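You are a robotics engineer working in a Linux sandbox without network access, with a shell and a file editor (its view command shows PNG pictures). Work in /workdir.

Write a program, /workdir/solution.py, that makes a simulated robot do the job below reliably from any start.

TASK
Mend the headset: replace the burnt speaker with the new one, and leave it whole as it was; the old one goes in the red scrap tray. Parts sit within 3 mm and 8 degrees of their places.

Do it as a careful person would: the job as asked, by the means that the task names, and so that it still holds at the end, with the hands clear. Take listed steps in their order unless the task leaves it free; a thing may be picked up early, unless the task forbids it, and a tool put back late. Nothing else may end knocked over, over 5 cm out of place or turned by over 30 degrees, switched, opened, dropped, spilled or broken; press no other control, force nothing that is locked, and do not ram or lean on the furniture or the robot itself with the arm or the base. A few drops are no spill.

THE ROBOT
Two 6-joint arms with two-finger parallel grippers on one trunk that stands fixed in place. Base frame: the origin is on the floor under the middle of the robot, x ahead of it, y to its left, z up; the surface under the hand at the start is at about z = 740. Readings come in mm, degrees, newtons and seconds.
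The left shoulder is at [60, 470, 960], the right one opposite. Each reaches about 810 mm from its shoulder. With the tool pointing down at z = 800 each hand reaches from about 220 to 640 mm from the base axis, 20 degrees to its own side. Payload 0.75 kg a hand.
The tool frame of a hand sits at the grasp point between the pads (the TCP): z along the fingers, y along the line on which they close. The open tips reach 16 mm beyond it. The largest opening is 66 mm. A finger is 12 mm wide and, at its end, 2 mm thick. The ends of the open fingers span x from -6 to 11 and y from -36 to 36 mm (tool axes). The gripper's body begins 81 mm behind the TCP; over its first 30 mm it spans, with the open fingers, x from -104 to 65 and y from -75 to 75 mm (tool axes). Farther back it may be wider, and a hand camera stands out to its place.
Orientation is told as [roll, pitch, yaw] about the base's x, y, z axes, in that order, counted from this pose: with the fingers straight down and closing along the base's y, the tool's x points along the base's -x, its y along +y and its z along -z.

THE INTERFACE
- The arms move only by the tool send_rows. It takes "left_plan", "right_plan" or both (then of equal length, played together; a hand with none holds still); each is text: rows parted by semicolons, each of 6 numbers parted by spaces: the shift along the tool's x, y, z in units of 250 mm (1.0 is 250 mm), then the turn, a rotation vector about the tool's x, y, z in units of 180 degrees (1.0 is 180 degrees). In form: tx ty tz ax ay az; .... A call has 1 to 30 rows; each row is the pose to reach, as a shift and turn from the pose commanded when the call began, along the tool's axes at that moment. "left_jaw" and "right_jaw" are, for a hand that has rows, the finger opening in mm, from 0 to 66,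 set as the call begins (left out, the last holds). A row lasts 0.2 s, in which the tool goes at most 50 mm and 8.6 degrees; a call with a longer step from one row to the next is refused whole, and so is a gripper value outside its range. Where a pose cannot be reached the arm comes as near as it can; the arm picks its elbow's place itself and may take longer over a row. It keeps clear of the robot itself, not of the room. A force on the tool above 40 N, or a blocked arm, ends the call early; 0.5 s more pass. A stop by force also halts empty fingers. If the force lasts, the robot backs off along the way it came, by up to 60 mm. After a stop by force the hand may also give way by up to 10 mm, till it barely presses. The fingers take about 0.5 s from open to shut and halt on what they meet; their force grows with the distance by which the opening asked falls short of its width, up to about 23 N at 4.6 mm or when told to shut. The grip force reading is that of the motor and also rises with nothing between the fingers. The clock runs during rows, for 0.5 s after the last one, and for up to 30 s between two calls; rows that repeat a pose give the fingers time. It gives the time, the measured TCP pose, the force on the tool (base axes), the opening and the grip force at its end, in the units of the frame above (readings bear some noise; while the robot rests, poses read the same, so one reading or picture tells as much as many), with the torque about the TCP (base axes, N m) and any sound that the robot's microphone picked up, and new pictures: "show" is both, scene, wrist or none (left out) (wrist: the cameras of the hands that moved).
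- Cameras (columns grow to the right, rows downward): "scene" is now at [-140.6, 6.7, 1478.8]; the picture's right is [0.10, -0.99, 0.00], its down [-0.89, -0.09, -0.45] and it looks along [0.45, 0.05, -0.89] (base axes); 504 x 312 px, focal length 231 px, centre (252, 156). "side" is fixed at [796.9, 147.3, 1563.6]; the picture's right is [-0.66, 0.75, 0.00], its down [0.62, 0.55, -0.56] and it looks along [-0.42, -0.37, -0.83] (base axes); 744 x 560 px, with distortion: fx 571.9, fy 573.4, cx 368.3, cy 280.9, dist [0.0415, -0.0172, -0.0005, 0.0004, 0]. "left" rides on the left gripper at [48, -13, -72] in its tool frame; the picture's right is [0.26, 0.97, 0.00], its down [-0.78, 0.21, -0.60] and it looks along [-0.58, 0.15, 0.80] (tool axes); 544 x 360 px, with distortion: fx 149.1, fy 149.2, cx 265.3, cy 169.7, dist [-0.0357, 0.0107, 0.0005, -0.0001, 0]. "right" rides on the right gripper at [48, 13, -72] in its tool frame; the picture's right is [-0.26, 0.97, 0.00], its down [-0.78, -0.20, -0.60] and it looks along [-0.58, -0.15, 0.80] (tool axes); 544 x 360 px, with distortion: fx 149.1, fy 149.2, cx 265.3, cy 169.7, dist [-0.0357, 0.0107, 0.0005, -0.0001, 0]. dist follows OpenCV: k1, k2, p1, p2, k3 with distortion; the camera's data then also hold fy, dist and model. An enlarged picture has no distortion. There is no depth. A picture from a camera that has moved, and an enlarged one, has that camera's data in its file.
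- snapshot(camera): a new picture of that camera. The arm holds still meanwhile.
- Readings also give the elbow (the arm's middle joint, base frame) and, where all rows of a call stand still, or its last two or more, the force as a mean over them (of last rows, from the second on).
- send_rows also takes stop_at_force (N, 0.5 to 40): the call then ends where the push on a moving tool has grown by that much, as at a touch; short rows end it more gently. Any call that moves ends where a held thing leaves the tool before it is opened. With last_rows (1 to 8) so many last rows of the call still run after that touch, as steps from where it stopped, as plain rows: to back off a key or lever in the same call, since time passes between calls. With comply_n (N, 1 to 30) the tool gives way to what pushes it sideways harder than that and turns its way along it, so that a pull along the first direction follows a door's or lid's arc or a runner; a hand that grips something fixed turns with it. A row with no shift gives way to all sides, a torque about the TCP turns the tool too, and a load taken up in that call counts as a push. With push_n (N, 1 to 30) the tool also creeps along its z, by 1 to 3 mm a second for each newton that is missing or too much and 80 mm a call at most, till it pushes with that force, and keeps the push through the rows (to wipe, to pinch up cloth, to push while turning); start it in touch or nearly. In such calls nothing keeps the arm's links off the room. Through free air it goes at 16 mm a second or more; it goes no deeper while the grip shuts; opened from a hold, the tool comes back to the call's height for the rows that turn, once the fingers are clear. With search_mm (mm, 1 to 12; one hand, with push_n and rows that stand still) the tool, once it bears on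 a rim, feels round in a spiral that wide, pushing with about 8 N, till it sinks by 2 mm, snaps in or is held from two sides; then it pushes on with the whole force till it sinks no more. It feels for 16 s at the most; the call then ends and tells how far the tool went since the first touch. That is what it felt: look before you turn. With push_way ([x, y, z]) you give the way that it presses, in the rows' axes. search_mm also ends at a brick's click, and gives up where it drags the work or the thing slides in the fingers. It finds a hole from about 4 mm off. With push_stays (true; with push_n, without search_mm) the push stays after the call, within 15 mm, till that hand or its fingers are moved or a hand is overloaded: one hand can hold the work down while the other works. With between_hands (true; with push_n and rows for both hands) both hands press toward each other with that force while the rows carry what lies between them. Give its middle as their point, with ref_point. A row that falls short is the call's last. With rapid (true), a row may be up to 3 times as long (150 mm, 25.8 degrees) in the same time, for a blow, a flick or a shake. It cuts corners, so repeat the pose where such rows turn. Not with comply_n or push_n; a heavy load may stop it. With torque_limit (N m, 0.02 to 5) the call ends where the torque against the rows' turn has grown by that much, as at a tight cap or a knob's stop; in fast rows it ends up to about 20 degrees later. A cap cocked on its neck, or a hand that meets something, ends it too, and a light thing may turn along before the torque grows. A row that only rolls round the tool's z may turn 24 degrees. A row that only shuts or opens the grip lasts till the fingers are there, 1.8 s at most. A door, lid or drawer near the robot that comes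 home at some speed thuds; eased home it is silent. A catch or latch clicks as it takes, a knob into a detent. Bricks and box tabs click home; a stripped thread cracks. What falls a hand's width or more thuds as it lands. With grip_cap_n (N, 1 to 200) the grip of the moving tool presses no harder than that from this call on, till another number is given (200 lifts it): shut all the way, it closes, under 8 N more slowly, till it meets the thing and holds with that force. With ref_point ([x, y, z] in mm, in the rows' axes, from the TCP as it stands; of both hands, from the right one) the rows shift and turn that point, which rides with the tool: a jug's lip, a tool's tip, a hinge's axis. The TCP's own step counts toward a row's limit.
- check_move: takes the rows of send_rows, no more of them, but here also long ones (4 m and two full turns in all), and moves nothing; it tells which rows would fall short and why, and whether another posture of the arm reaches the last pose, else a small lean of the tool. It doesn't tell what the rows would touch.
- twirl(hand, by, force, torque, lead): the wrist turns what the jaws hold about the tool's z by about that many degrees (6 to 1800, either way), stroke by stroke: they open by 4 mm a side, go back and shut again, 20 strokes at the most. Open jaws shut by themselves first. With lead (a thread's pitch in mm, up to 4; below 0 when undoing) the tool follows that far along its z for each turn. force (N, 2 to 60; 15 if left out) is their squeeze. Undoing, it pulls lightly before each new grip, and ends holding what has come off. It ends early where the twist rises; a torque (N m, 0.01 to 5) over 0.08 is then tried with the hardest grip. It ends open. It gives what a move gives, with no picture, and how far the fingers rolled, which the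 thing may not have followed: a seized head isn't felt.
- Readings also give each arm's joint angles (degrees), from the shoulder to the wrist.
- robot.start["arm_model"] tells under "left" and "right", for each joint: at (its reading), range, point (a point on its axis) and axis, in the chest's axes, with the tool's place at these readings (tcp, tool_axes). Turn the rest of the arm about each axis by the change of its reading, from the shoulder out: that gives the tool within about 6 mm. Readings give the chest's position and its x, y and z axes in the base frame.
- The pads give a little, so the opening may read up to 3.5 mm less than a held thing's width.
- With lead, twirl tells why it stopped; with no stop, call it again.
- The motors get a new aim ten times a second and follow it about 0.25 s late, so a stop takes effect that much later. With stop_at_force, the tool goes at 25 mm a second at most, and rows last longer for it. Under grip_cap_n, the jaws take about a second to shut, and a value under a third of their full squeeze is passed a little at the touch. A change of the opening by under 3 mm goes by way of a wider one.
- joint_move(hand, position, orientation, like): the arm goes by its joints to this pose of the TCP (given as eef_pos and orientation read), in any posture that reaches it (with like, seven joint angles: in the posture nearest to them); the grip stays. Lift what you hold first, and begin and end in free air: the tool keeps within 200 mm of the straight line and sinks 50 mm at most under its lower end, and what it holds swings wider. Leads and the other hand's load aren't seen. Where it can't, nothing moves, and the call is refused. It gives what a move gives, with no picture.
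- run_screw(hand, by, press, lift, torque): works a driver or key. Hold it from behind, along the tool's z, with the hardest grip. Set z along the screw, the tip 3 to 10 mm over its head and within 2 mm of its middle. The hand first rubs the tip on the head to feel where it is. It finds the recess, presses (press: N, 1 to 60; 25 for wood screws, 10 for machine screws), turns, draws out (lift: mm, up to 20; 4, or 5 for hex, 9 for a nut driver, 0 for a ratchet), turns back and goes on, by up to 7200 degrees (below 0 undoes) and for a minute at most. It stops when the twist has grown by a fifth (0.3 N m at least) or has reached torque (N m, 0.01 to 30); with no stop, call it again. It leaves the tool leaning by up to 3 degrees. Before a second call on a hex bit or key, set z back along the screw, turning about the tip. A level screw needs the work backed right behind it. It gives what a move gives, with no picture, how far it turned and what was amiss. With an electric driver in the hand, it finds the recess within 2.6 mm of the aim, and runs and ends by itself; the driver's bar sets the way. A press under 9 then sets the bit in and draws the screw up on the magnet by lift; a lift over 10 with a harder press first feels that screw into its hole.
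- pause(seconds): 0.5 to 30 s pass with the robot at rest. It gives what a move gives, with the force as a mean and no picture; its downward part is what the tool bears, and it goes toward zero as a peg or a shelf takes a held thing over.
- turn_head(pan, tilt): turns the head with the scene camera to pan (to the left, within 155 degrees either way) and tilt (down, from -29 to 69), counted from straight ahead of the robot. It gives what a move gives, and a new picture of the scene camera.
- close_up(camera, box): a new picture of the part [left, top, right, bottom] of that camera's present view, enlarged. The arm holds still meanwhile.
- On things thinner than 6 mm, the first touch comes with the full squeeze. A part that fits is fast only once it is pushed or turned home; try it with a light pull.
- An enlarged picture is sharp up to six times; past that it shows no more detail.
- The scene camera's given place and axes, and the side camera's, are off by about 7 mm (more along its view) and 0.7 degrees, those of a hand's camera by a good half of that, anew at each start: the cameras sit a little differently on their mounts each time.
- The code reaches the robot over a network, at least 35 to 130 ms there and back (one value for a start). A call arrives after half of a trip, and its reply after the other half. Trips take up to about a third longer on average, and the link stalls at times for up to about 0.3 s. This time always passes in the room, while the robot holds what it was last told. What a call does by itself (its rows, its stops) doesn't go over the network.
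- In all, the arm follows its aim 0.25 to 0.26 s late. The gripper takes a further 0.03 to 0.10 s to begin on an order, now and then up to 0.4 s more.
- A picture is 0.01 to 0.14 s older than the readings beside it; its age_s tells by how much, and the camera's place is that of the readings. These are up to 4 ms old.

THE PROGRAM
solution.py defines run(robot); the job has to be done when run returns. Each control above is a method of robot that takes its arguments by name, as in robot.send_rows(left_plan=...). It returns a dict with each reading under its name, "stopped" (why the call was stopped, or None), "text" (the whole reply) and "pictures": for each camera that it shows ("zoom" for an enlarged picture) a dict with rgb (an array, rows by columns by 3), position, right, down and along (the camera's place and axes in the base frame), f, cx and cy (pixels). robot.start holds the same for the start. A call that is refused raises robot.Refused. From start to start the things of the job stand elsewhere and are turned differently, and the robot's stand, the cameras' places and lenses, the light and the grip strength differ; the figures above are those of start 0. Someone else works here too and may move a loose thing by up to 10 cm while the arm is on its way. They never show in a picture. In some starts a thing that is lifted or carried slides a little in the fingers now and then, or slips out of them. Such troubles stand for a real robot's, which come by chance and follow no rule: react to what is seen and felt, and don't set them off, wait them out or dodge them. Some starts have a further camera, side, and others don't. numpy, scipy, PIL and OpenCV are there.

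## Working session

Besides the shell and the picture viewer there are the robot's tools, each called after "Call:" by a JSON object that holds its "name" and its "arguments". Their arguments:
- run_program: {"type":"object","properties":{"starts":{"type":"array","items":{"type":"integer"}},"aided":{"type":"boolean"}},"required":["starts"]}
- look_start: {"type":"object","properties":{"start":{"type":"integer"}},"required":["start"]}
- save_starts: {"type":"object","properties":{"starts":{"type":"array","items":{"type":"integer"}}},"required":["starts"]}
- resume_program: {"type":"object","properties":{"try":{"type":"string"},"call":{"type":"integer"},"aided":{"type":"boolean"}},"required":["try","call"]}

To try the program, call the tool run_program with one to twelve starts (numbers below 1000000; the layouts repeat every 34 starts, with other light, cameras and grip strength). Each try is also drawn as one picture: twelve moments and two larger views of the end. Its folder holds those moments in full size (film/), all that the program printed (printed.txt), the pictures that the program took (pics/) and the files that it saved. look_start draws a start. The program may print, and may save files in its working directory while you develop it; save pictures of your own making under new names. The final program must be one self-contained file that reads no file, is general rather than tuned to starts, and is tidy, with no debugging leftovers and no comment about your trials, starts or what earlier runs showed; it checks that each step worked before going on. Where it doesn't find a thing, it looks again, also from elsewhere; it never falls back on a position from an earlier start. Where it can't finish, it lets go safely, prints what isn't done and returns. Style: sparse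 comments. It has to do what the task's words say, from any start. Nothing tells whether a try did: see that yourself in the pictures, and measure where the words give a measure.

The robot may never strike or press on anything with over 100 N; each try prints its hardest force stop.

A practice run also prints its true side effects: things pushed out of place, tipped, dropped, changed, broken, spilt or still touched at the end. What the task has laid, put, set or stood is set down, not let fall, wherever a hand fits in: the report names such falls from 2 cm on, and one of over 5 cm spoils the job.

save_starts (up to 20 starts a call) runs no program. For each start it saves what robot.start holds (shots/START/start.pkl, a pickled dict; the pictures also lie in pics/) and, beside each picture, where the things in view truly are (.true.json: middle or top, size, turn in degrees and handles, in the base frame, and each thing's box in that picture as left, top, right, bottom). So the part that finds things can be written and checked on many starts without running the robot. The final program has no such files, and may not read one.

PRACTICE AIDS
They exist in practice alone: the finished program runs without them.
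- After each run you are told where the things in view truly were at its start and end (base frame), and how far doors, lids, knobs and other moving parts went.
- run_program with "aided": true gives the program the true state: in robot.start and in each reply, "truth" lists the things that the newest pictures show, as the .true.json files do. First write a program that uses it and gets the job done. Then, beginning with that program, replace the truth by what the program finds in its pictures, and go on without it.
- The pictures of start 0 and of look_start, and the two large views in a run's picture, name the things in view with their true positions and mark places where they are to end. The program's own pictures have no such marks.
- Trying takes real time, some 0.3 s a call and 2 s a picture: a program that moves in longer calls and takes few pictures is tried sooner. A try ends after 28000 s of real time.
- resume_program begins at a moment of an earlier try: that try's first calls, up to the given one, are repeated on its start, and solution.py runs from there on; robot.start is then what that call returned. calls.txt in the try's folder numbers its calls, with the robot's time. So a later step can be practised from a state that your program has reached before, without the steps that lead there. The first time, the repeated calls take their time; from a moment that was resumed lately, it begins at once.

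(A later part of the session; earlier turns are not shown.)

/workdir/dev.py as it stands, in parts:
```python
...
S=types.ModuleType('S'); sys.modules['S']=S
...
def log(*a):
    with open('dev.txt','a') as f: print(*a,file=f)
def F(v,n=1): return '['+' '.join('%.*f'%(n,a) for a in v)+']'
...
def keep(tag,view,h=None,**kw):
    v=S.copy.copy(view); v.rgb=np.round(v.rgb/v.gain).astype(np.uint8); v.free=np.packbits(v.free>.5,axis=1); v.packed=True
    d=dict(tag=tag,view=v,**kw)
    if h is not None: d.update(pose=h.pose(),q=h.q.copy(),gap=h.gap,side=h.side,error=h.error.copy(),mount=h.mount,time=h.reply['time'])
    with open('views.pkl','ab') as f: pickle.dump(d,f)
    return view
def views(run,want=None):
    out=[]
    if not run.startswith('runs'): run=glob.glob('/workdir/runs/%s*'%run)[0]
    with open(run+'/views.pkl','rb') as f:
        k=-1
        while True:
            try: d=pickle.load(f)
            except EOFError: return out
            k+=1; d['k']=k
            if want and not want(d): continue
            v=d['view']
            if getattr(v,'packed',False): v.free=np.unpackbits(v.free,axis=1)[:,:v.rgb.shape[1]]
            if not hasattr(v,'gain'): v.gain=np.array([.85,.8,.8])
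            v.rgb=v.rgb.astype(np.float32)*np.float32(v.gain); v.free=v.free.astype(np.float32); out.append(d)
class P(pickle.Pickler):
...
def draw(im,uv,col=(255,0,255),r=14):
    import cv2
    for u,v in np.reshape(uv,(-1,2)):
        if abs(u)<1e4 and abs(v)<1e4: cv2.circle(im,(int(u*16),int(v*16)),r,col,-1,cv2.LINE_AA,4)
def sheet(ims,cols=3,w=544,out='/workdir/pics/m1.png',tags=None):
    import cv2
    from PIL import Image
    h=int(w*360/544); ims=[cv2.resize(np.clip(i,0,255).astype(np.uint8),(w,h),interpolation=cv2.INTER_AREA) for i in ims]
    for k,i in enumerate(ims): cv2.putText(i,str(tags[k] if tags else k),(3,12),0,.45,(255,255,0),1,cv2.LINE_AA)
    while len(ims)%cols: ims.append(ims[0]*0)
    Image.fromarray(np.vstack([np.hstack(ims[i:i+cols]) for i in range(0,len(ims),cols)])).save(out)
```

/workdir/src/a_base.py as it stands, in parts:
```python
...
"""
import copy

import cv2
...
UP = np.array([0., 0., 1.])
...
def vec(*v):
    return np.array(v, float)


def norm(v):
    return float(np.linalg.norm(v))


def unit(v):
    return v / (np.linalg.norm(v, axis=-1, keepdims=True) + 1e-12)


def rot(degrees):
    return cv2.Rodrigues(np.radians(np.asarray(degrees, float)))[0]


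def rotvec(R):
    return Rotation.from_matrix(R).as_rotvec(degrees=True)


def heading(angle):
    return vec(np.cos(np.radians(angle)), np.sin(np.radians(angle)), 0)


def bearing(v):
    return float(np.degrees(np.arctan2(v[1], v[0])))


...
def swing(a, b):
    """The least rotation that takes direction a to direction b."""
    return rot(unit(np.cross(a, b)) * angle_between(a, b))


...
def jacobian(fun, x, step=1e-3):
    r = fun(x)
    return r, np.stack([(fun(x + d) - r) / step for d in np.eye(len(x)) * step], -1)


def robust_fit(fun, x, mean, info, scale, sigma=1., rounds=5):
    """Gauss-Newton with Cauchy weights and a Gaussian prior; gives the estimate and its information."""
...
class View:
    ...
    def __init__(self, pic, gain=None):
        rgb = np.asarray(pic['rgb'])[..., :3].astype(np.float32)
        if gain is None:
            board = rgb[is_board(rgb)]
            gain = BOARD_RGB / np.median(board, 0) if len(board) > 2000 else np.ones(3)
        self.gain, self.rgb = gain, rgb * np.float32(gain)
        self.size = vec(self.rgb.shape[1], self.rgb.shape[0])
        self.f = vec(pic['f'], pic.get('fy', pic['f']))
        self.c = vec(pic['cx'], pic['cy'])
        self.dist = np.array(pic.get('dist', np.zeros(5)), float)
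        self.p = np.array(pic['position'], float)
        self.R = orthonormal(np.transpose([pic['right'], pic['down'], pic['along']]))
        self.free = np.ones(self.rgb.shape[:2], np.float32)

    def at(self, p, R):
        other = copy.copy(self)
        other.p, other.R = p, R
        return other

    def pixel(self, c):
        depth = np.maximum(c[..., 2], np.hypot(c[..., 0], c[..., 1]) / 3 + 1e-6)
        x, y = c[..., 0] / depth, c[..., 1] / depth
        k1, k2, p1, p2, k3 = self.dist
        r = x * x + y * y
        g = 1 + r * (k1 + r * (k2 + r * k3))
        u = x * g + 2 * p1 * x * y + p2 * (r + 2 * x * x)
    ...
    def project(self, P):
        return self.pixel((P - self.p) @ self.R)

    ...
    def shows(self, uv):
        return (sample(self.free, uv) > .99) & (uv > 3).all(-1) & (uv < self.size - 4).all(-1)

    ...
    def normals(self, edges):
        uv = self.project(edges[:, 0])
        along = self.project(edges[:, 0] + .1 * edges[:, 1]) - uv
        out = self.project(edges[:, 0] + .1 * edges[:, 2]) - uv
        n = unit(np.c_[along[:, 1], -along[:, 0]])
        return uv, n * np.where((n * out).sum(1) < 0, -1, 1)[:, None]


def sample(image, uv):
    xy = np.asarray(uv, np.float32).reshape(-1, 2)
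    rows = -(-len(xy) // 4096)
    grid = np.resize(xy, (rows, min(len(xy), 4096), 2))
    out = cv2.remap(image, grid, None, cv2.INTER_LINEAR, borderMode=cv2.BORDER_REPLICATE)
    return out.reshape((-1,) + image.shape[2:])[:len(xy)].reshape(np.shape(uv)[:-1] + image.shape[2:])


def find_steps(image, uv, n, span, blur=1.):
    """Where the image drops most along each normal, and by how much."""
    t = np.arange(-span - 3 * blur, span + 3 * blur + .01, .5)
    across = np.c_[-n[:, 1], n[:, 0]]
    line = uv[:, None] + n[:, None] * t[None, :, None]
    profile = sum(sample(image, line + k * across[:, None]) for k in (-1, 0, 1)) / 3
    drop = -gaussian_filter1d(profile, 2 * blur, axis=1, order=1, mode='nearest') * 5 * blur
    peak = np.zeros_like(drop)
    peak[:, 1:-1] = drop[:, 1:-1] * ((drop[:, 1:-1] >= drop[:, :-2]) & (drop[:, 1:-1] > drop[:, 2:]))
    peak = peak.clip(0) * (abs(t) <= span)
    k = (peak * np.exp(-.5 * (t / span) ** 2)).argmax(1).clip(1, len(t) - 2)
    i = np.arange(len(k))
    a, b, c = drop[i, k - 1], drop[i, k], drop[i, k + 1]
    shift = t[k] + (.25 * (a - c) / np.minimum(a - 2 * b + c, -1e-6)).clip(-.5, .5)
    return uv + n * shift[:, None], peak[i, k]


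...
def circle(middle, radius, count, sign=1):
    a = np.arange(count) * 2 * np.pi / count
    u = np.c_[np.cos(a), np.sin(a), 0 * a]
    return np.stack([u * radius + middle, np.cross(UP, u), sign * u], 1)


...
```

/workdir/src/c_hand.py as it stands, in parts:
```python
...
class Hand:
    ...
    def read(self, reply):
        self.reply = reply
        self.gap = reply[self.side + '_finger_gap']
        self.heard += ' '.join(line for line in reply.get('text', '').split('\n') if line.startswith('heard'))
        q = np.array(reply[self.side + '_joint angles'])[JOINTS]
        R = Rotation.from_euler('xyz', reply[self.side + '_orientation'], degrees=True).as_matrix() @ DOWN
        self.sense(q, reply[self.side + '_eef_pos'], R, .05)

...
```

```bash
cd /workdir && ls runs | tr '\n' ' '; echo; nproc; free -g; cat > lsv.py <<'E'
from dev import *
for r in sys.argv[1:]:
    V=views(r)
    print(r,len(V))
    print('  '+' | '.join(f"{v['k']} {v['tag']}"+(" z" if v['view'].f[0]>200 else '') for v in V))
E
python3 lsv.py 010 016 017 020 022 023 024 025 026 027 028 031 032 033
```

```text
002_start1 004_start1 005_start1 006_start2 007_start2 008_start0 008_start18 008_start24 008_start5 008_start6 008_start9 009_start2 010_start2 011_start2 012_start2 013_start2 014_start2 015_start2 016_start2 017_start2 018_start2 019_start2 020_start2 021_start2 022_start2 023_start2 024_start2 025_start2 026_start2 027_start2 028_start2 029_start2 030_start2 031_start2 032_start2 033_start2 034_start2 035_start2 036_start0 036_start1 036_start12 036_start13 036_start22 036_start23 036_start27 036_start5 
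2
               total        used        free      shared  buff/cache   available
Mem:               3           0           3           0           0           3
Swap:              0           0           0
010 25
  0 look | 1 look | 2 padz z | 3 look | 4 look | 5 look | 6 look | 7 z z | 8 look | 9 look | 10 z z | 11 look | 12 gripped | 13 lift | 14 lift | 15 lift | 16 look | 17 z z | 18 look | 19 look | 20 look | 21 look | 22 z z | 23 zp z | 24 zp z
016 13
  0 look | 1 look | 2 look | 3 look | 4 pin z | 5 look | 6 pin z | 7 gripped | 8 pin z | 9 popped z | 10 loose z | 11 look | 12 loose z
017 10
  0 look | 1 side z | 2 side z | 3 look | 4 side z | 5 side z | 6 side z | 7 side z | 8 side z | 9 side z
020 1
  0 popped z
022 14
  0 look | 1 hand z | 2 look | 3 hole z | 4 hand z | 5 plate z | 6 look | 7 rack z | 8 rack z | 9 look | 10 rack z | 11 in z | 12 look | 13 in z
023 21
  0 look | 1 plate z | 2 pin z | 3 grip z | 4 hand z | 5 look | 6 rack z | 7 look | 8 plate z | 9 pin z | 10 grip z | 11 hand z | 12 look | 13 rack z | 14 look | 15 plate z | 16 pin z | 17 grip z | 18 hand z | 19 look | 20 rack z
024 14
  0 look | 1 plate z | 2 grip z | 3 hand z | 4 look | 5 hand z | 6 look | 7 hand z | 8 look | 9 parked z | 10 look | 11 cup z | 12 look | 13 cup z
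025 14
  0 grip z | 1 hand z | 2 look | 3 hand z | 4 look | 5 hand z | 6 look | 7 parked z | 8 look | 9 cup z | 10 grip z | 11 hand z | 12 look | 13 hand z
026 14
  0 look | 1 look | 2 parked z | 3 look | 4 cup z | 5 cup z | 6 look | 7 cup z | 8 cup z | 9 look | 10 cup z | 11 cup z | 12 look | 13 new z
027 18
  0 look | 1 look | 2 hand z | 3 hand z | 4 look | 5 done z | 6 look | 7 look | 8 hand z | 9 hand z | 10 look | 11 done z | 12 look | 13 look | 14 hand z | 15 hand z | 16 look | 17 done z
028 17
  0 look | 1 grip z | 2 hand z | 3 look | 4 over z | 5 in z | 6 left z | 7 look | 8 press z | 9 left z | 10 look | 11 grip z | 12 hand z | 13 look | 14 over z | 15 in z | 16 left z
031 10
  0 look | 1 grip z | 2 hand z | 3 look | 4 over z | 5 in z | 6 left z | 7 look | 8 press z | 9 left z
032 14
  0 look | 1 hand z | 2 look | 3 hand z | 4 hand z | 5 look | 6 done z | 7 look | 8 hand z | 9 look | 10 hand z | 11 hand z | 12 look | 13 done z
033 3
  0 look | 1 over z | 2 hand z
```

View /workdir/start0/pics/000_scene.png

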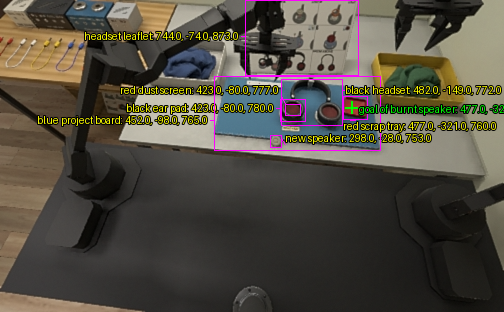

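```bash
cd /workdir && cat > sh2.py <<'E'
from dev import *
cols=int(sys.argv[1]); w=int(sys.argv[2]); ims=[];tags=[]
for a in sys.argv[3:]:
    r,ks=a.split(':'); ks=[int(k) for k in ks.split(',')]
    for v in views(r,lambda d:d['k'] in ks):
        ims.append(255*(v['view'].rgb.clip(0,255)/255)**.8); tags.append(f"{r}:{v['k']} {v['tag']}")
sheet(ims,cols,w,tags=tags)
E
python3 sh2.py 4 480 010:2,7,10,17,22,23,24 032:1,3,4,6,8,10,11,13 033:1
```

```text
(no output)
```

View /workdir/pics/m1.png

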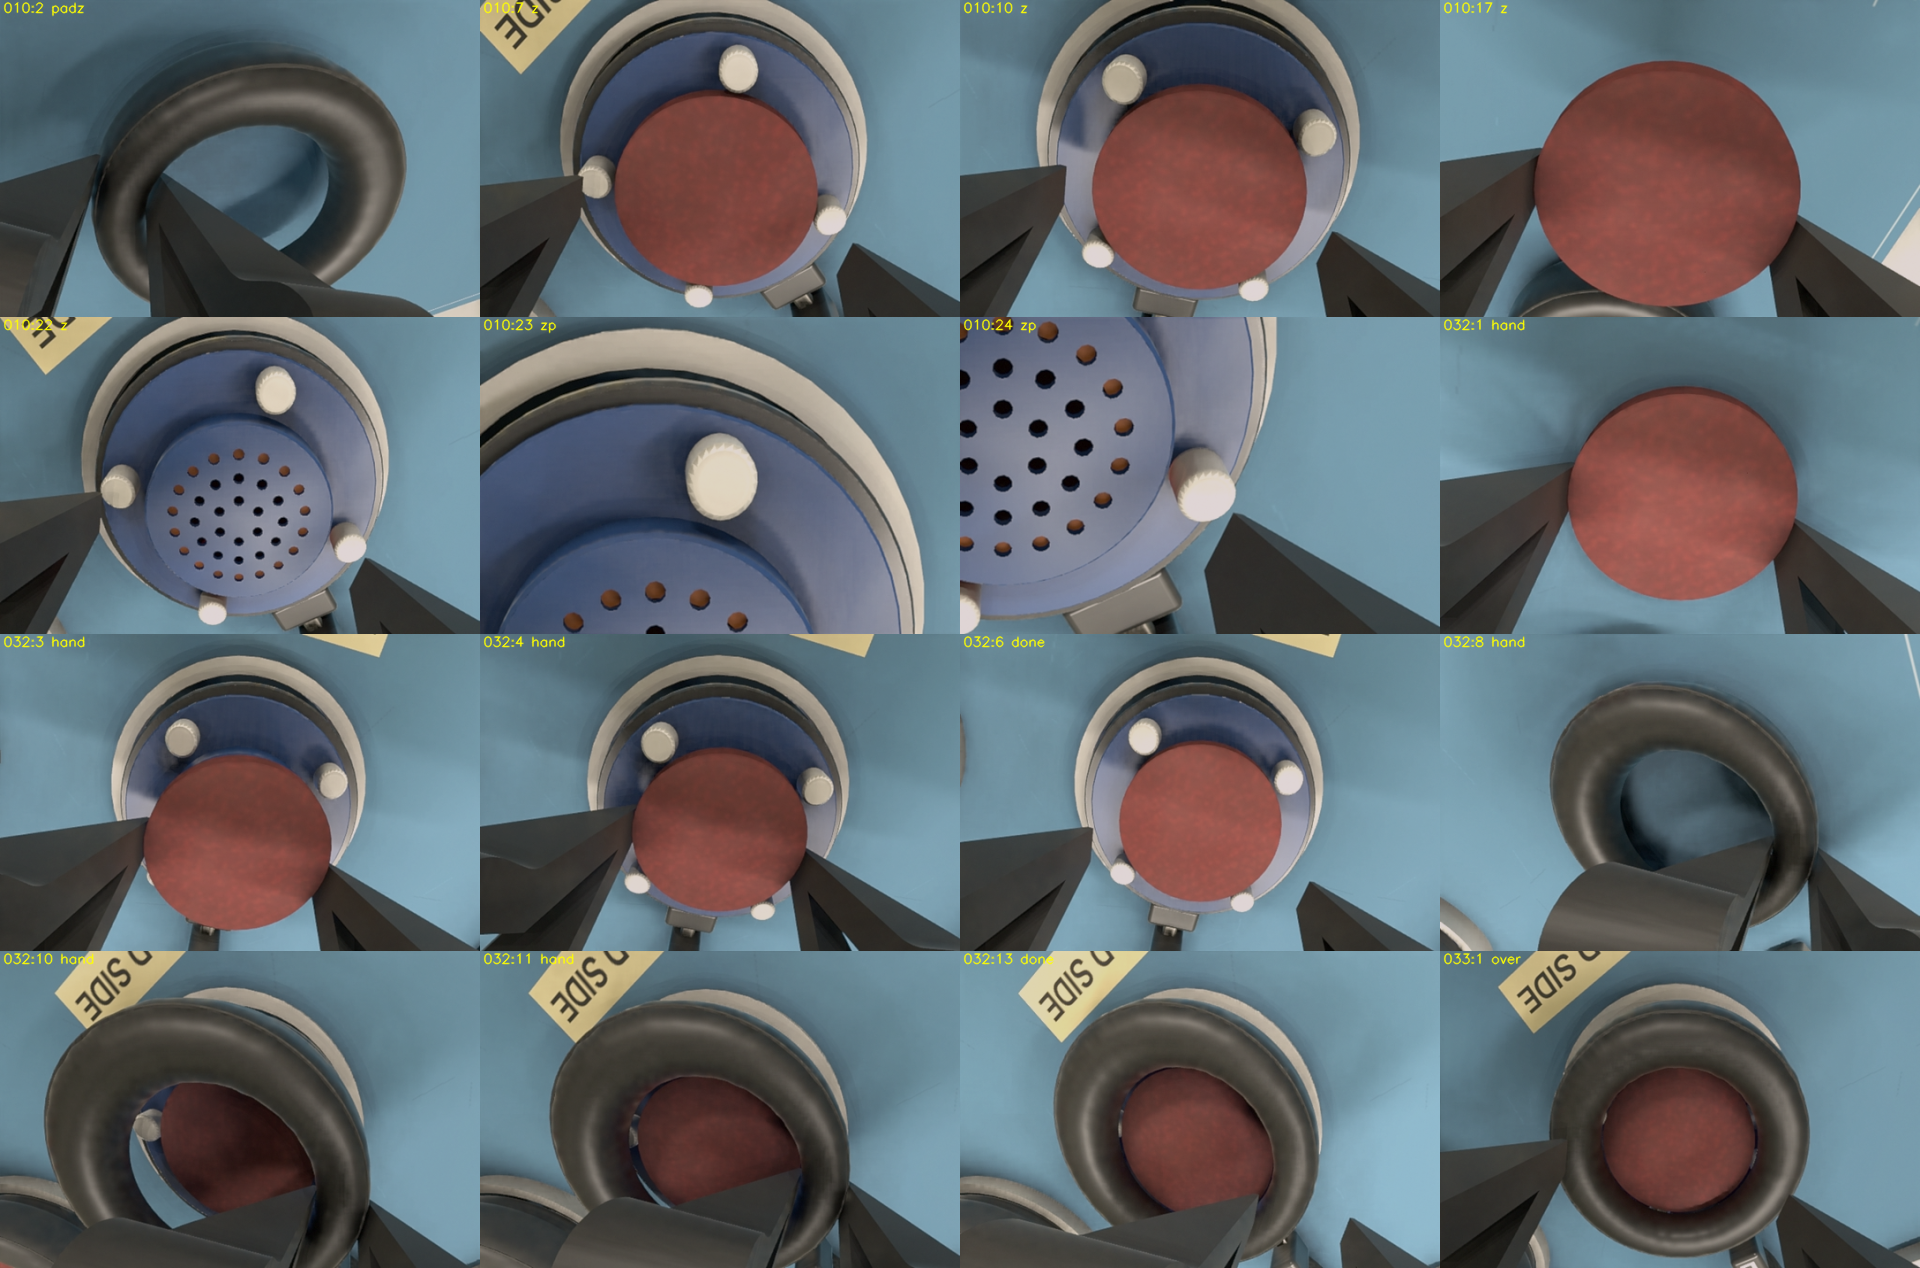

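```bash
cd /workdir && python3 sh2.py 4 480 024:1,3,7,9,11 025:1,7,9,11 026:4,7,13 027:2,5,8,11,14,15,17 023:15
```

```text
(no output)
```

View /workdir/pics/m1.png

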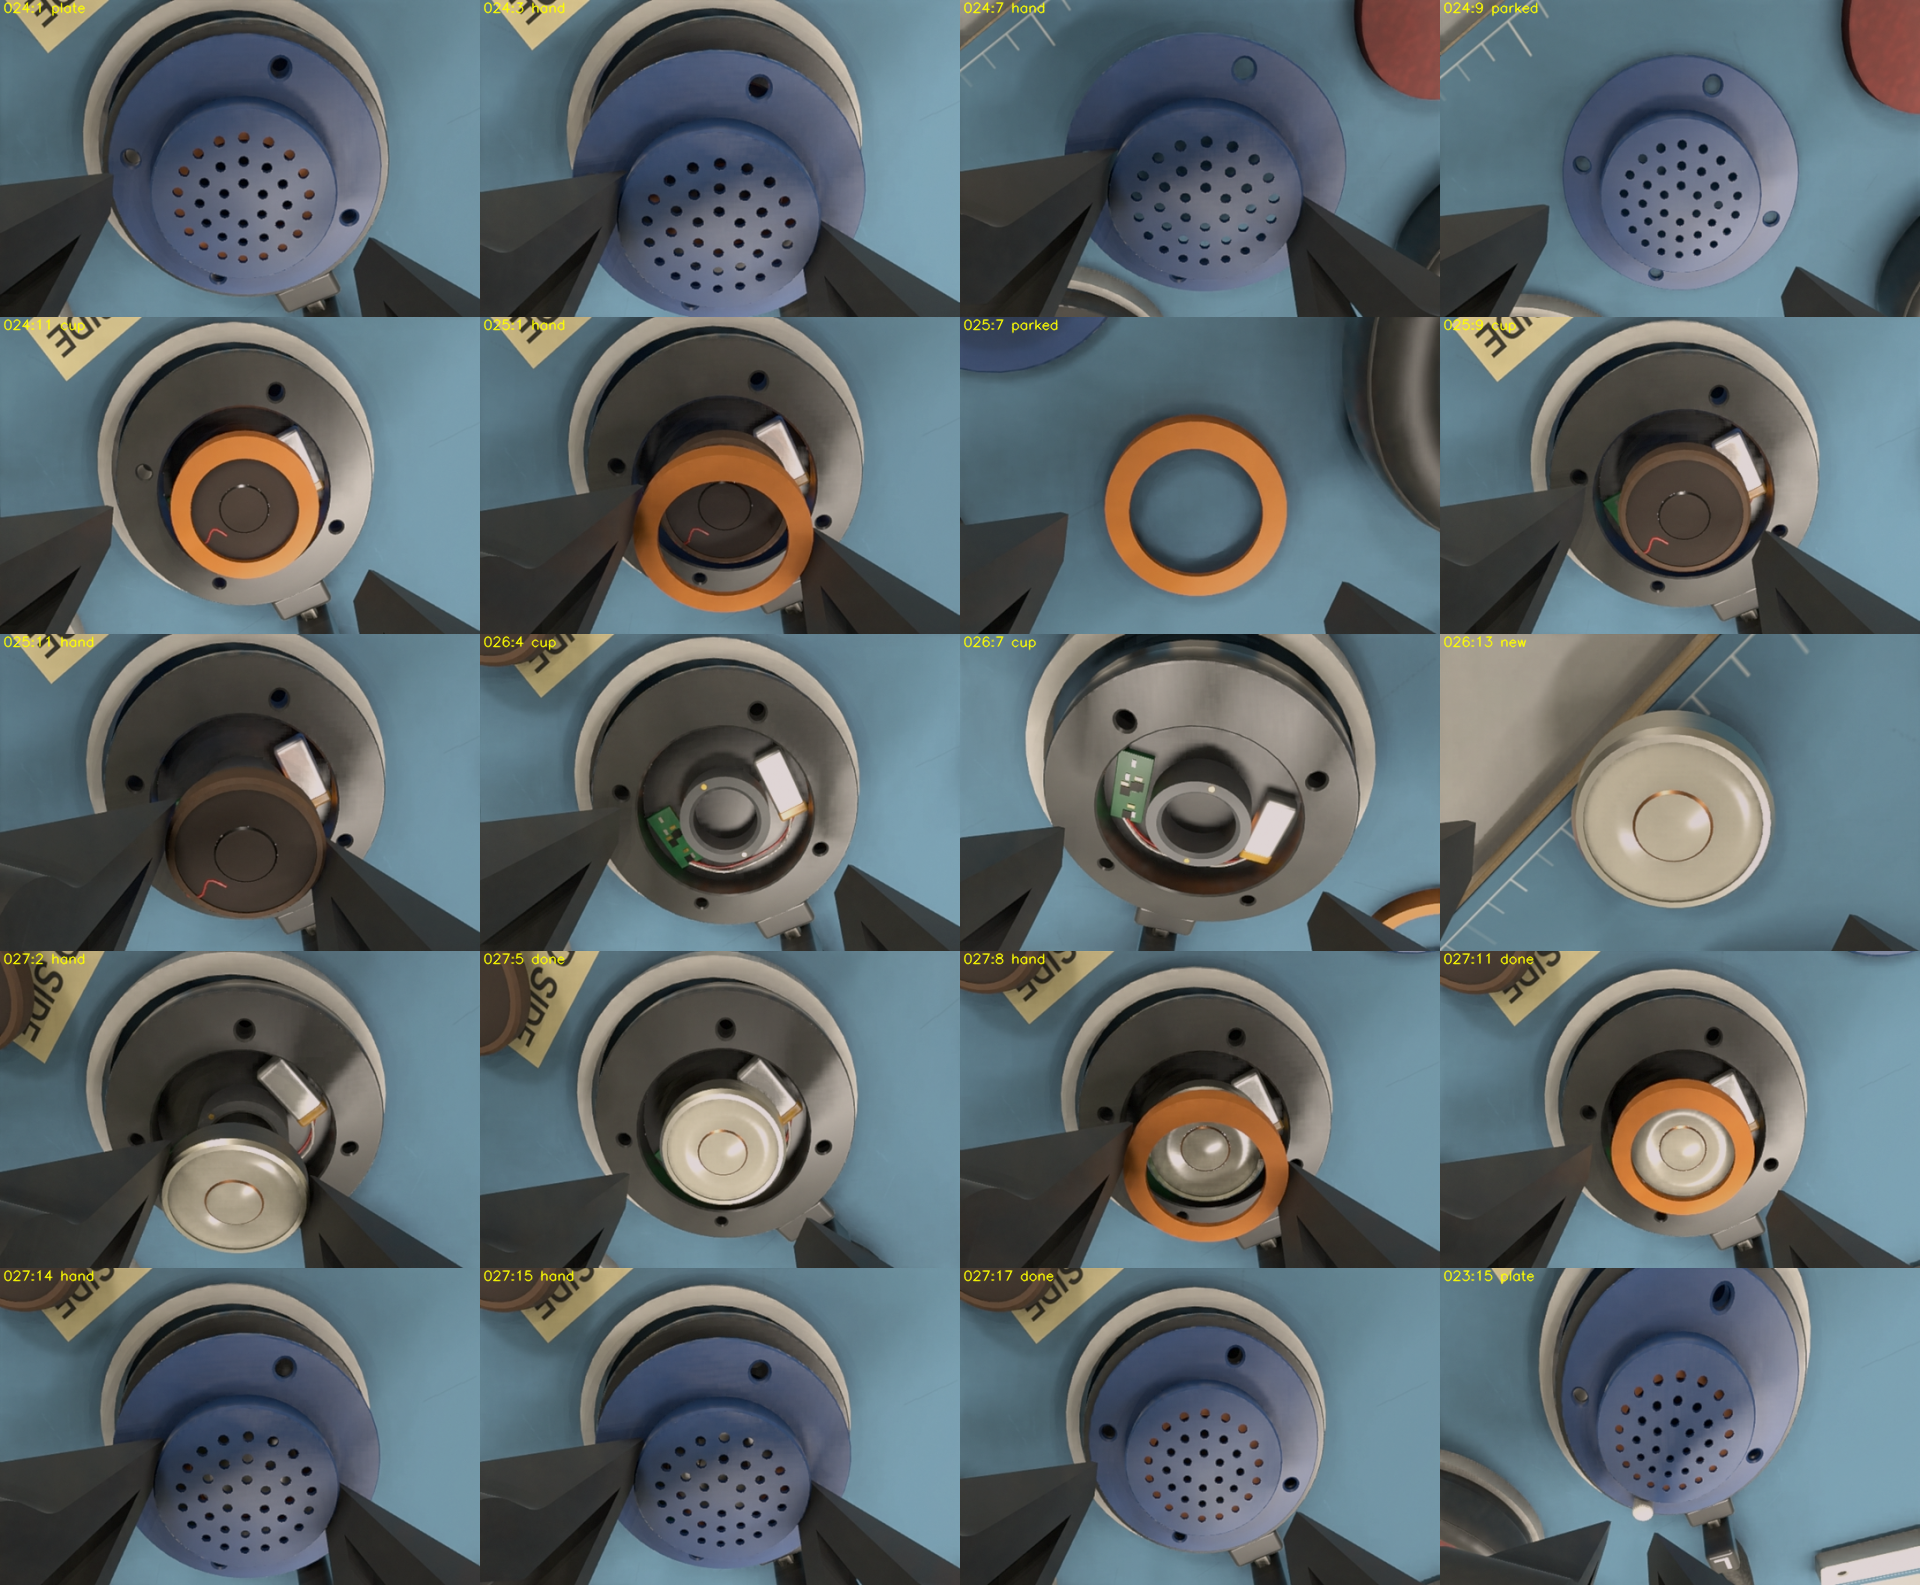

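```bash
cd /workdir && python3 sh2.py 4 480 022:1,3,7,10,11 023:2,3,4,6,9,11,13 031:1,2,4,5,6,8,9 028:16
```

```text
(no output)
```

View /workdir/pics/m1.png

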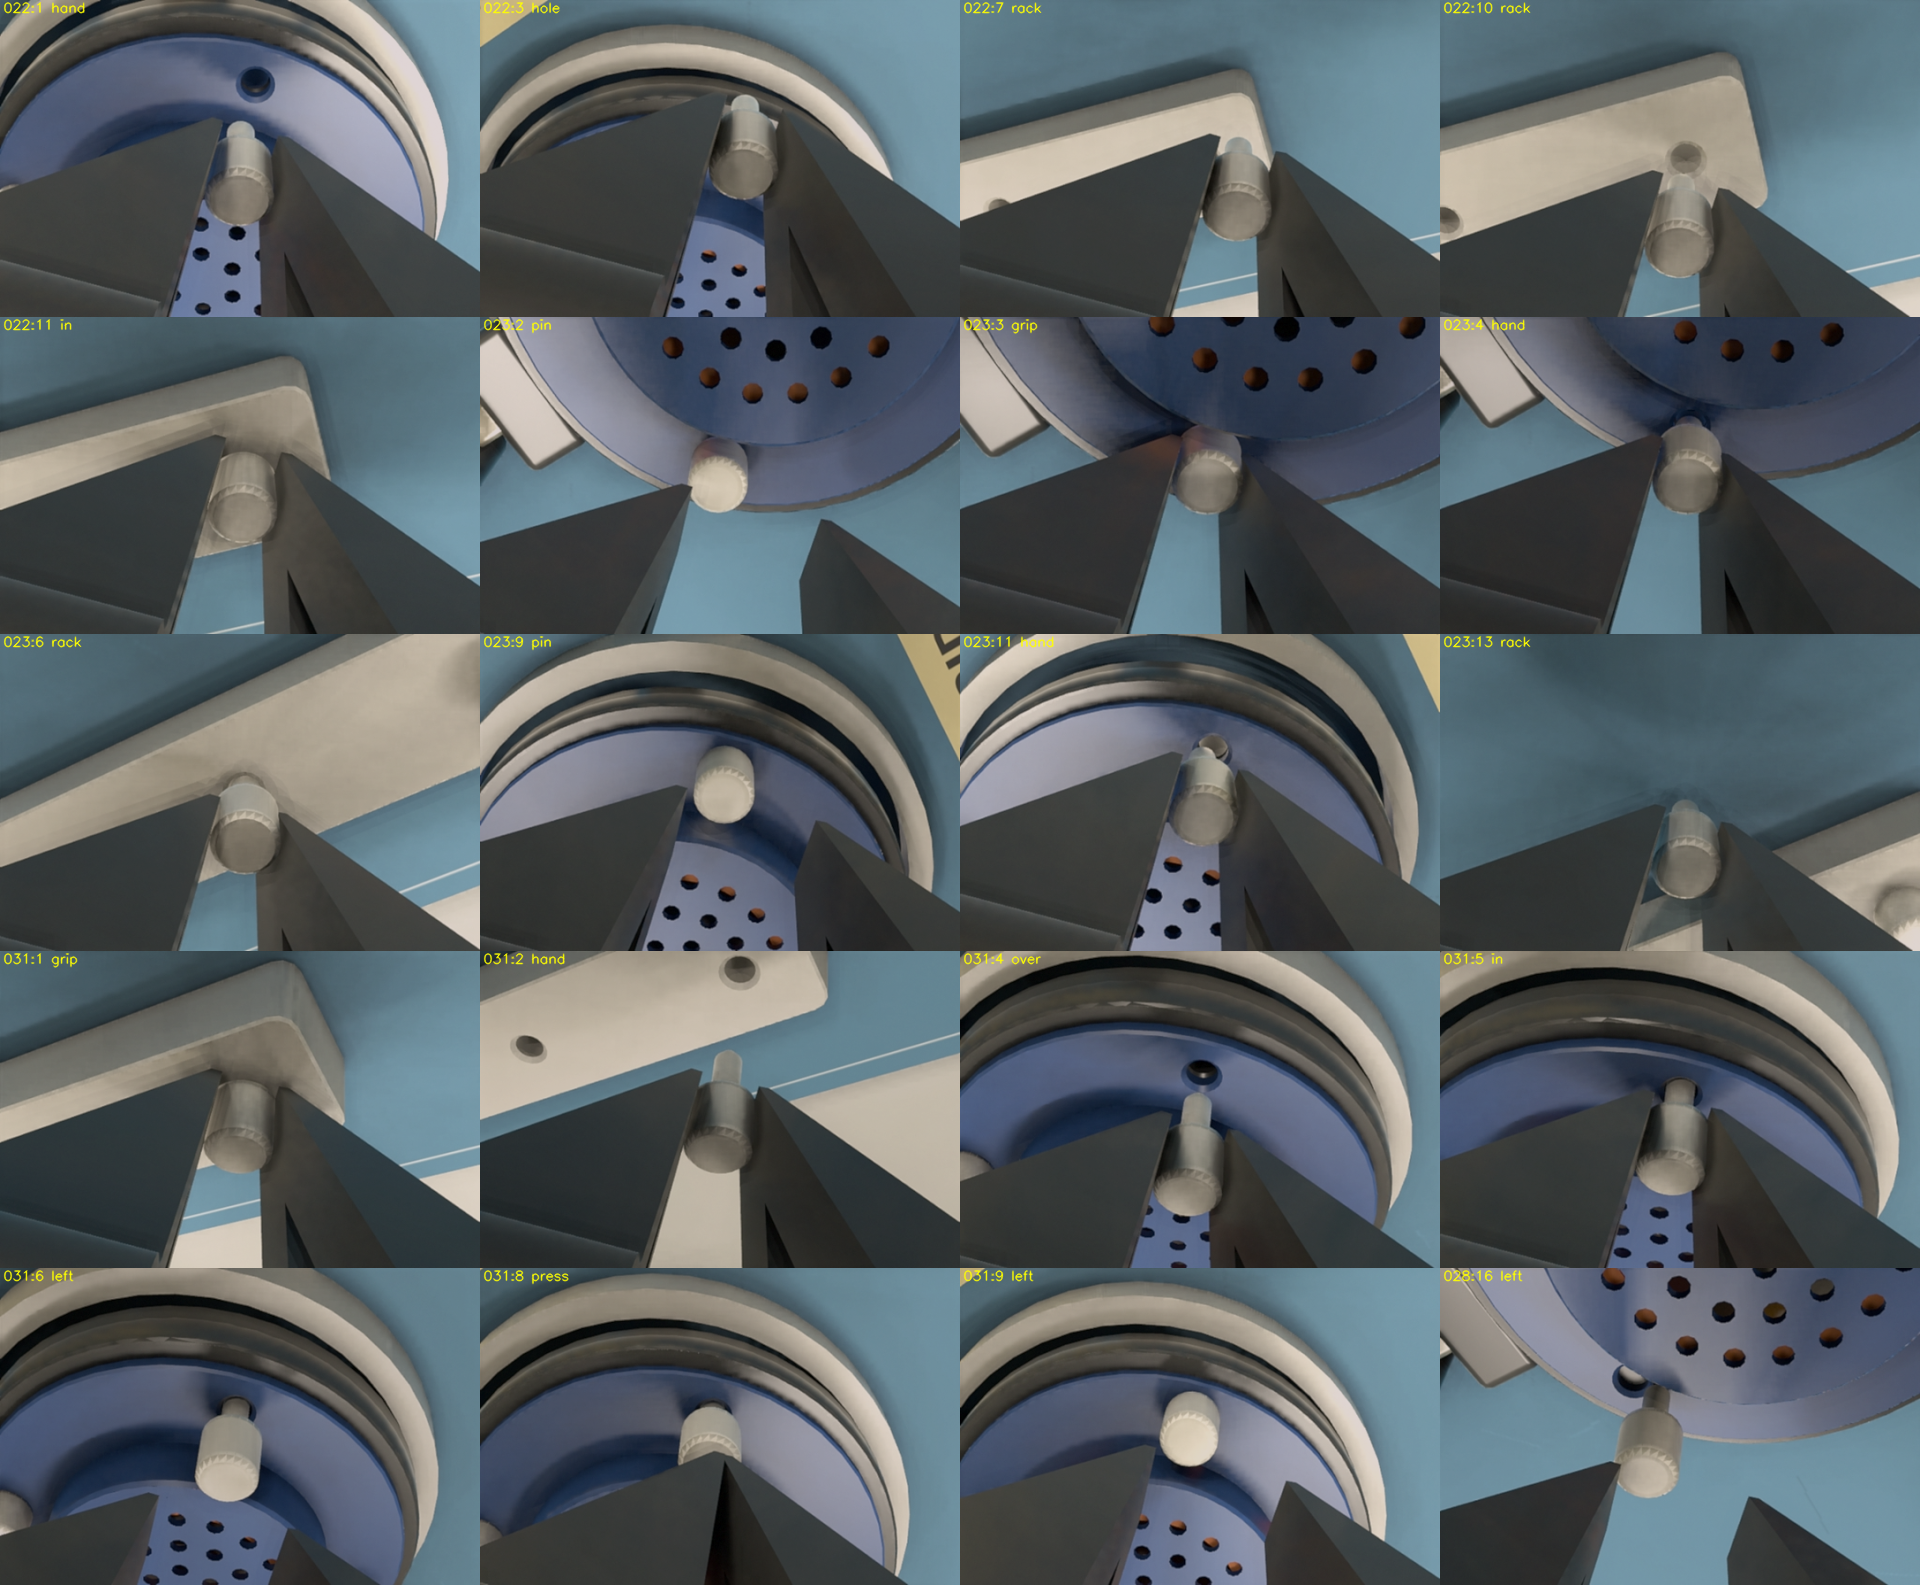

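```bash
cd /workdir && git init -q . 2>/dev/null
python3 - <<'E'
import re
s=open('src/a_base.py').read()
s=s.replace('''def find_steps(image, uv, n, span, blur=1.):
    """Where the image drops most along each normal, and by how much."""
    t = np.arange(-span - 3 * blur, span + 3 * blur + .01, .5)
    across = np.c_[-n[:, 1], n[:, 0]]
    line = uv[:, None] + n[:, None] * t[None, :, None]
    profile = sum(sample(image, line + k * across[:, None]) for k in (-1, 0, 1)) / 3
    drop = -gaussian_filter1d(profile, 2 * blur, axis=1, order=1, mode='nearest') * 5 * blur
''','''def contrast(drop, tints):
    """A drop in colour along each edge's tint; without a tint any change counts."""
    return np.where(tints.any(-1), (drop * tints).sum(-1), np.sqrt((drop * drop).mean(-1)))


def find_steps(image, uv, n, span, blur=1., tints=None):
    """Where the image drops most along each normal, and by how much."""
    t = np.arange(-span - 3 * blur, span + 3 * blur + .01, .5)
    across = np.c_[-n[:, 1], n[:, 0]]
    line = uv[:, None] + n[:, None] * t[None, :, None]
    profile = sum(sample(image, line + k * across[:, None]) for k in (-1, 0, 1)) / 3
    drop = -gaussian_filter1d(profile, 2 * blur, axis=1, order=1, mode='nearest') * 5 * blur
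    if tints is not None:
        drop = contrast(drop, tints[:, None])
''')
open('src/a_base.py','w').write(s)
E
cat > src/d_parts.py <<'E'


# ---------------------------------------------------------------- the look of the parts

ANY, DARK, RED, ORANGE, BLUE = (0, 0, 0), (0, 0, -1), (1, -1, 0), (1, 0, -1), (0, -2, 2)
SPOKES = circle(0, 1, 72)[:, 0]
Pose = collections.namedtuple('Pose', 'p R')
Turned = collections.namedtuple('Turned', 'profile tint middle hollow', defaults=(ANY, (0, 0), False))


def mark(r, z, middle=(0, 0), tint=ANY):
    return Turned([(r, z)], tint, middle)


def corners(distance=23.):
    return [(distance * a, distance * b) for a, b in ((1, 1), (-1, 1), (-1, -1), (1, -1))]


# A shape lists its turned pieces (profiles of r, z about the part's middle) and drawn circles, the upper ones first.
PAD = [Turned([(35.7 + 8.3 * np.sign(c) * abs(c) ** .8, 13 * np.sign(s) * abs(s) ** .8) for c, s, _ in SPOKES[::2]],
              DARK, hollow=True)]
SCREEN = [Turned([(27.5, 4), (27.5, -4)], RED)]
GASKET = [Turned([(23, 3.5), (23, -3.5), (16.3, 2), (16.3, 3.5)], ORANGE, hollow=True)]
SPEAKER = [mark(8, 6.5), mark(17.7, 7), Turned([(19, 7), (20, 6), (20, -1)])]
PIN = [mark(3.9, 9.5), Turned([(3.9, 9.5), (4.5, 8.7), (4.5, 0)]), Turned([(2.5, 0), (2.5, -8), (1.5, -9.5)])]
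PLATE = ([mark(1.6, 6, heading(360 * k / n)[:2] * n) for n in (6, 12, 18) for k in range(n)]
         + [Turned([(24.7, 6), (25.5, 5.2), (25.5, -3.5)])] + [mark(3.1, -3.5, c) for c in corners()]
         + [Turned([(39, -3.5), (39, -6)], BLUE)])
CUP = [mark(2.8, 0, c) for c in corners()] + [mark(27, 0), mark(41, 0)]


def trace(shape, view, pose, hidden=()):
    """The edges of a part that show in the view, in the part's frame, with their tints and their pieces' numbers."""
    free, found = copy.copy(view), []
    free.free = view.free.copy()
    for pieces, (p, R) in list(hidden) + [(shape, pose)]:
        found, local = [], free.at(R.T @ (view.p - p), R.T @ view.R)
        for number, (profile, tint, middle, hollow) in enumerate(pieces):
            profile, middle = np.array(profile, float), vec(*middle, 0)
            eye = SPOKES @ (local.p - middle) + 1j * local.p[2]
            sight = (profile @ (1, 1j))[None] - eye[:, None]
            angle = np.angle(sight / sight.mean(1, keepdims=True)) * np.sign(local.p[2] - profile[:, 1].mean())
            outlines = []
            for sign, corner in ((1, angle.argmax(1)), (-1, angle.argmin(1)))[:1 + hollow]:
                line = middle + SPOKES * profile[corner, :1] + UP * profile[corner, 1:]
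                line = np.r_[line, line[:1]]
                uv = local.project(line)
                way = np.r_[0, np.linalg.norm(np.diff(uv, axis=0), axis=1).cumsum()]
                count = int(np.clip(way[-1] / 6, 6, 60))
                at = (np.arange(count) + .5) * way[-1] / count
                P, ahead = (np.transpose([np.interp(at + d, way, c) for c in line.T]) for d in (0, .01))
                edges = np.stack([P, unit(ahead - P), sign * unit((P - middle) * (1, 1, 0))], 1)
                edges = edges[local.shows(local.project(P))]
                found.append((edges, np.tile(vec(*tint), (len(edges), 1)), np.full(len(edges), number)))
                outlines.append(uv.round().astype(np.int32))
            if len(profile) > 1:
                cv2.fillPoly(local.free, outlines, 0)
                cv2.polylines(local.free, outlines, True, 0, 2)
    return [np.concatenate(part) for part in zip(*found)]


def moved(pose, x):
    return Pose(pose.p + x[:3], rot(x[3:]) @ pose.R)


def scan(shape, view, pose, steps, grain, hidden=()):
    """How well the picture matches the part after each of these small moves."""
    edges, tints, _ = trace(shape, view, pose, hidden)
    if len(edges) < 10:
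        return np.zeros(len(steps))
    keep = np.linspace(0, len(edges) - 1, min(len(edges), 160)).astype(int)
    edges, tints = edges[keep] @ pose.R.T, tints[keep]
    n = view.normals(edges + [pose.p, (0, 0, 0), (0, 0, 0)])[1]
    uv, J = jacobian(lambda x: view.project(edges[:, 0] @ rot(x[3:]).T + pose.p + x[:3]), np.zeros(6))
    uv = uv + np.einsum('pij,tj->tpi', J, steps)
    blur = max(.7, .4 * grain * view.scale(pose.p))
    image = view.tones(round(blur * 2) / 2)
    drop = contrast(sample(image, uv - 1.3 * blur * n) - sample(image, uv + 1.3 * blur * n), tints)
    return (np.tanh(drop / .25) * view.shows(uv)).sum(1) / max(len(edges), 30)


def settle(shape, view, pose, doubt, start=np.zeros(6), hidden=(), spans=(2, 1.2, .7, .5)):
    """Fit a part to the picture near a pose; gives the pose and the share of its edges that were found."""
    x, info = start, np.diag(np.asarray(doubt, float) ** -2)
    for span in np.maximum(np.array(spans) * view.scale(pose.p), 1.5):
        now = moved(pose, x)
        edges, tints, _ = trace(shape, view, now, hidden)
        if len(edges) < 15:
            return pose, 0.
        uv, n = view.at(now.R.T @ (view.p - now.p), now.R.T @ view.R).normals(edges)
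        seen, drop = find_steps(view.tones(0), uv, n, span, max(1, span / 6), tints)
        ok = (drop > .06) & view.shows(seen)
        if ok.sum() < 8:
            return pose, 0.

        def miss(y):
            p, R = moved(pose, y)
            return ((view.project(edges[ok, 0] @ R.T + p) - seen[ok]) * n[ok]).sum(1)
        x, _ = robust_fit(miss, x, 0 * x, info, span / 3, max(.5, span / 5) * np.sqrt(ok.sum() / 20), 4)
    return moved(pose, x), (abs(miss(x)) < max(.8, .3 * view.scale(pose.p))).sum() / len(edges)


def grid(reach, grain):
    axes = [np.linspace(-r, r, 2 * int(round(r / g)) + 1) * (r >= g / 2) for r, g in zip(reach, grain)]
    return np.stack(np.meshgrid(*axes), -1).reshape(-1, len(reach))


def peaks(steps, score, count, apart):
    for _ in range(count):
        best = steps[score.argmax()]
        yield best
        score = np.where(np.linalg.norm(steps - best, axis=1) < apart, -1, score)


def fit(shape, view, pose, doubt, hidden=()):
    """Like settle, from a guess that is off by up to twice the doubt (mm and degrees)."""
    doubt = np.asarray(doubt, float)
    grain = max(1., doubt[:2].max() / 5)
    steps = grid(2 * doubt * (1, 1, 1, 0, 0, 1), (grain, grain, 4, 1, 1, 3))
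    score = scan(shape, view, pose, steps, grain, hidden) - .005 * ((steps / doubt) ** 2).sum(1)
    fits = [settle(shape, view, pose, doubt, x, hidden) for x in peaks(steps, score, 3, 2.5 * grain)]
    return max(fits, key=lambda result: result[1])
E
python3 - <<'E'
s=open('/workdir/src/a_base.py').read()
s=s.replace("import copy\n","import collections\nimport copy\n")
s=s.replace('''        self.free = np.ones(self.rgb.shape[:2], np.float32)

    def at(''','''        self.free = np.ones(self.rgb.shape[:2], np.float32)
        self.blurred = {}

    def tones(self, blur):
        if blur not in self.blurred:
            self.blurred[blur] = np.log((cv2.GaussianBlur(self.rgb, (0, 0), blur) if blur else self.rgb) + 20)
        return self.blurred[blur]

    def scale(self, P):
        """Pixels per millimetre there."""
        return self.f[0] / max((P - self.p) @ self.R[:, 2], 30)

    def at(''')
open('/workdir/src/a_base.py','w').write(s)
s=open('/workdir/dev.py').read()
s=s.replace("v.packed=True\n","v.packed=True; v.blurred={}\n").replace("v.free=v.free.astype(np.float32); out.append(d)","v.free=v.free.astype(np.float32); v.blurred={}; out.append(d)")
s+='''def overlay(view,shape,pose,hidden=(),im=None,col=(0,255,0)):
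    if im is None: im=np.ascontiguousarray((255*(view.rgb.clip(0,255)/255)**.8).astype(np.uint8))
    e=S.trace(shape,view,pose,hidden)[0]
    if len(e): draw(im,view.project(e[:,0]@pose.R.T+pose.p),col,12)
    return im
def PS(pose):
    r=S.rotvec(S.swing(S.UP,pose.R[:,2])); return F(pose.p)+' t'+F(r[:2])+' y%.1f'%S.bearing((S.swing(pose.R[:,2],S.UP)@pose.R)[:,0])
'''
open('/workdir/dev.py','w').write(s)
E
cat > t1.py <<'E'
from dev import *
from S import *
import time
I=np.eye(3)
def get(a):
    r,k=a.split(':'); return views(r,lambda d:d['k']==int(k))[0]
def inhand(d,off): p,R=d['pose']; return p+off
CASES=dict(
 PLATE=[('024:1',(0,0,775)),('024:9',(-47,99,757)),('027:17',(0,0,775)),('023:15',(0,0,775)),('023:1',(0,0,775)),('023:8',(0,0,775)),('010:22',(0,0,773)),('024:7',None,0),('024:3',None,0),('027:14',None,0),('031:4',(0,0,775)),('028:16',(0,0,775))],
 SCREEN=[('010:7',(0,0,777)),('010:10',(0,0,777)),('010:17',None,2),('032:1',None,1),('032:3',None,1),('032:6',(0,0,779))],
 GASKET=[('024:11',(0,0,776)),('024:13',(0,0,776)),('025:1',None,1),('025:7',(37,103,754.5)),('027:8',None,1),('027:11',(0,0,776))],
 SPEAKER=[('025:9',(0,0,770)),('025:11',None,-2),('027:2',None,0),('027:3',None,0),('027:5',(0,0,770)),('025:13',None,-2)],
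 CUP=[('026:4',(0,0,769)),('026:7',(0,0,769)),('026:10',(0,0,769)),('026:5',(0,0,769))],
 PAD=[('033:1',(0,0,785)),('010:2',None,-4,1),('032:8',None,-2,-1),('032:10',None,-2,-1),('010:0',(0,0,780)),('010:1',(0,0,780)),('026:0',(39,190,764)),('025:2',(39,190,764))])
def guess(c,d):
    if c[1] is not None: return Pose(vec(*c[1]),I)
    p,R=d['pose']; q=p+UP*c[2]
    if len(c)>3: q=q+unit(R[:,1]*(1,1,0))*36*c[3]
    return Pose(q,I)
if __name__=='__main__':
  ims=[];tags=[]
  for name in sys.argv[1:]:
    for c in CASES[name]:
        d=get(c[0]); v=d['view']; g=guess(c,d); t=time.time()
        pose,q=fit(getattr(S,name),v,g,(3,3,2,3,3,5 if name in('PLATE','CUP') else .1))
        print(name,c[0],F(g.p),PS(pose),'q%.2f'%q,'%.2fs'%(time.time()-t))
        ims.append(overlay(v,getattr(S,name),pose)); tags.append(c[0])
  sheet(ims,4,480,tags=tags)
E
python3 t1.py PLATE CUP
```

```text
PLATE 024:1 [0.0 0.0 775.0] [0.3 1.3 779.2] t[1.8 0.7] y-10.6 q0.51 0.86s
PLATE 024:9 [-47.0 99.0 757.0] [-47.9 99.1 759.1] t[0.1 0.7] y-1.0 q0.46 0.61s
PLATE 027:17 [0.0 0.0 775.0] [0.5 1.0 776.7] t[0.1 0.4] y8.1 q0.47 0.71s
PLATE 023:15 [0.0 0.0 775.0] [1.8 0.4 775.7] t[1.0 0.9] y8.3 q0.46 0.67s
PLATE 023:1 [0.0 0.0 775.0] [-0.7 -0.4 776.2] t[-0.2 0.4] y-10.2 q0.41 0.77s
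PLATE 023:8 [0.0 0.0 775.0] [-0.5 -0.5 776.4] t[-0.2 -0.7] y9.0 q0.43 0.51s
PLATE 010:22 [0.0 0.0 773.0] [-1.0 0.0 777.3] t[0.9 0.7] y10.2 q0.47 0.52s
PLATE 024:7 [-53.0 103.7 780.6] [-52.3 103.2 784.1] t[0.4 0.8] y8.5 q0.51 0.77s
PLATE 024:3 [1.0 -0.4 790.1] [1.4 -0.9 793.6] t[0.3 -0.6] y-1.3 q0.44 0.80s
PLATE 027:14 [-0.4 3.5 788.8] [1.0 2.0 792.6] t[0.4 -0.1] y-2.6 q0.46 0.67s
PLATE 031:4 [0.0 0.0 775.0] [-0.5 0.3 776.6] t[1.1 -0.0] y-0.4 q0.59 0.43s
PLATE 028:16 [0.0 0.0 775.0] [0.4 -0.0 775.8] t[-0.0 -0.4] y-5.2 q0.61 0.56s
CUP 026:4 [0.0 0.0 769.0] [-0.5 1.7 772.5] t[-1.1 -1.7] y-1.9 q0.60 0.36s
CUP 026:7 [0.0 0.0 769.0] [-1.0 0.2 772.2] t[0.4 0.1] y-1.4 q0.77 0.38s
CUP 026:10 [0.0 0.0 769.0] [0.7 2.4 773.1] t[1.1 -0.8] y-2.2 q0.64 0.34s
CUP 026:5 [0.0 0.0 769.0] [-0.5 1.8 773.7] t[-0.1 -0.1] y-2.2 q0.81 0.28s
```

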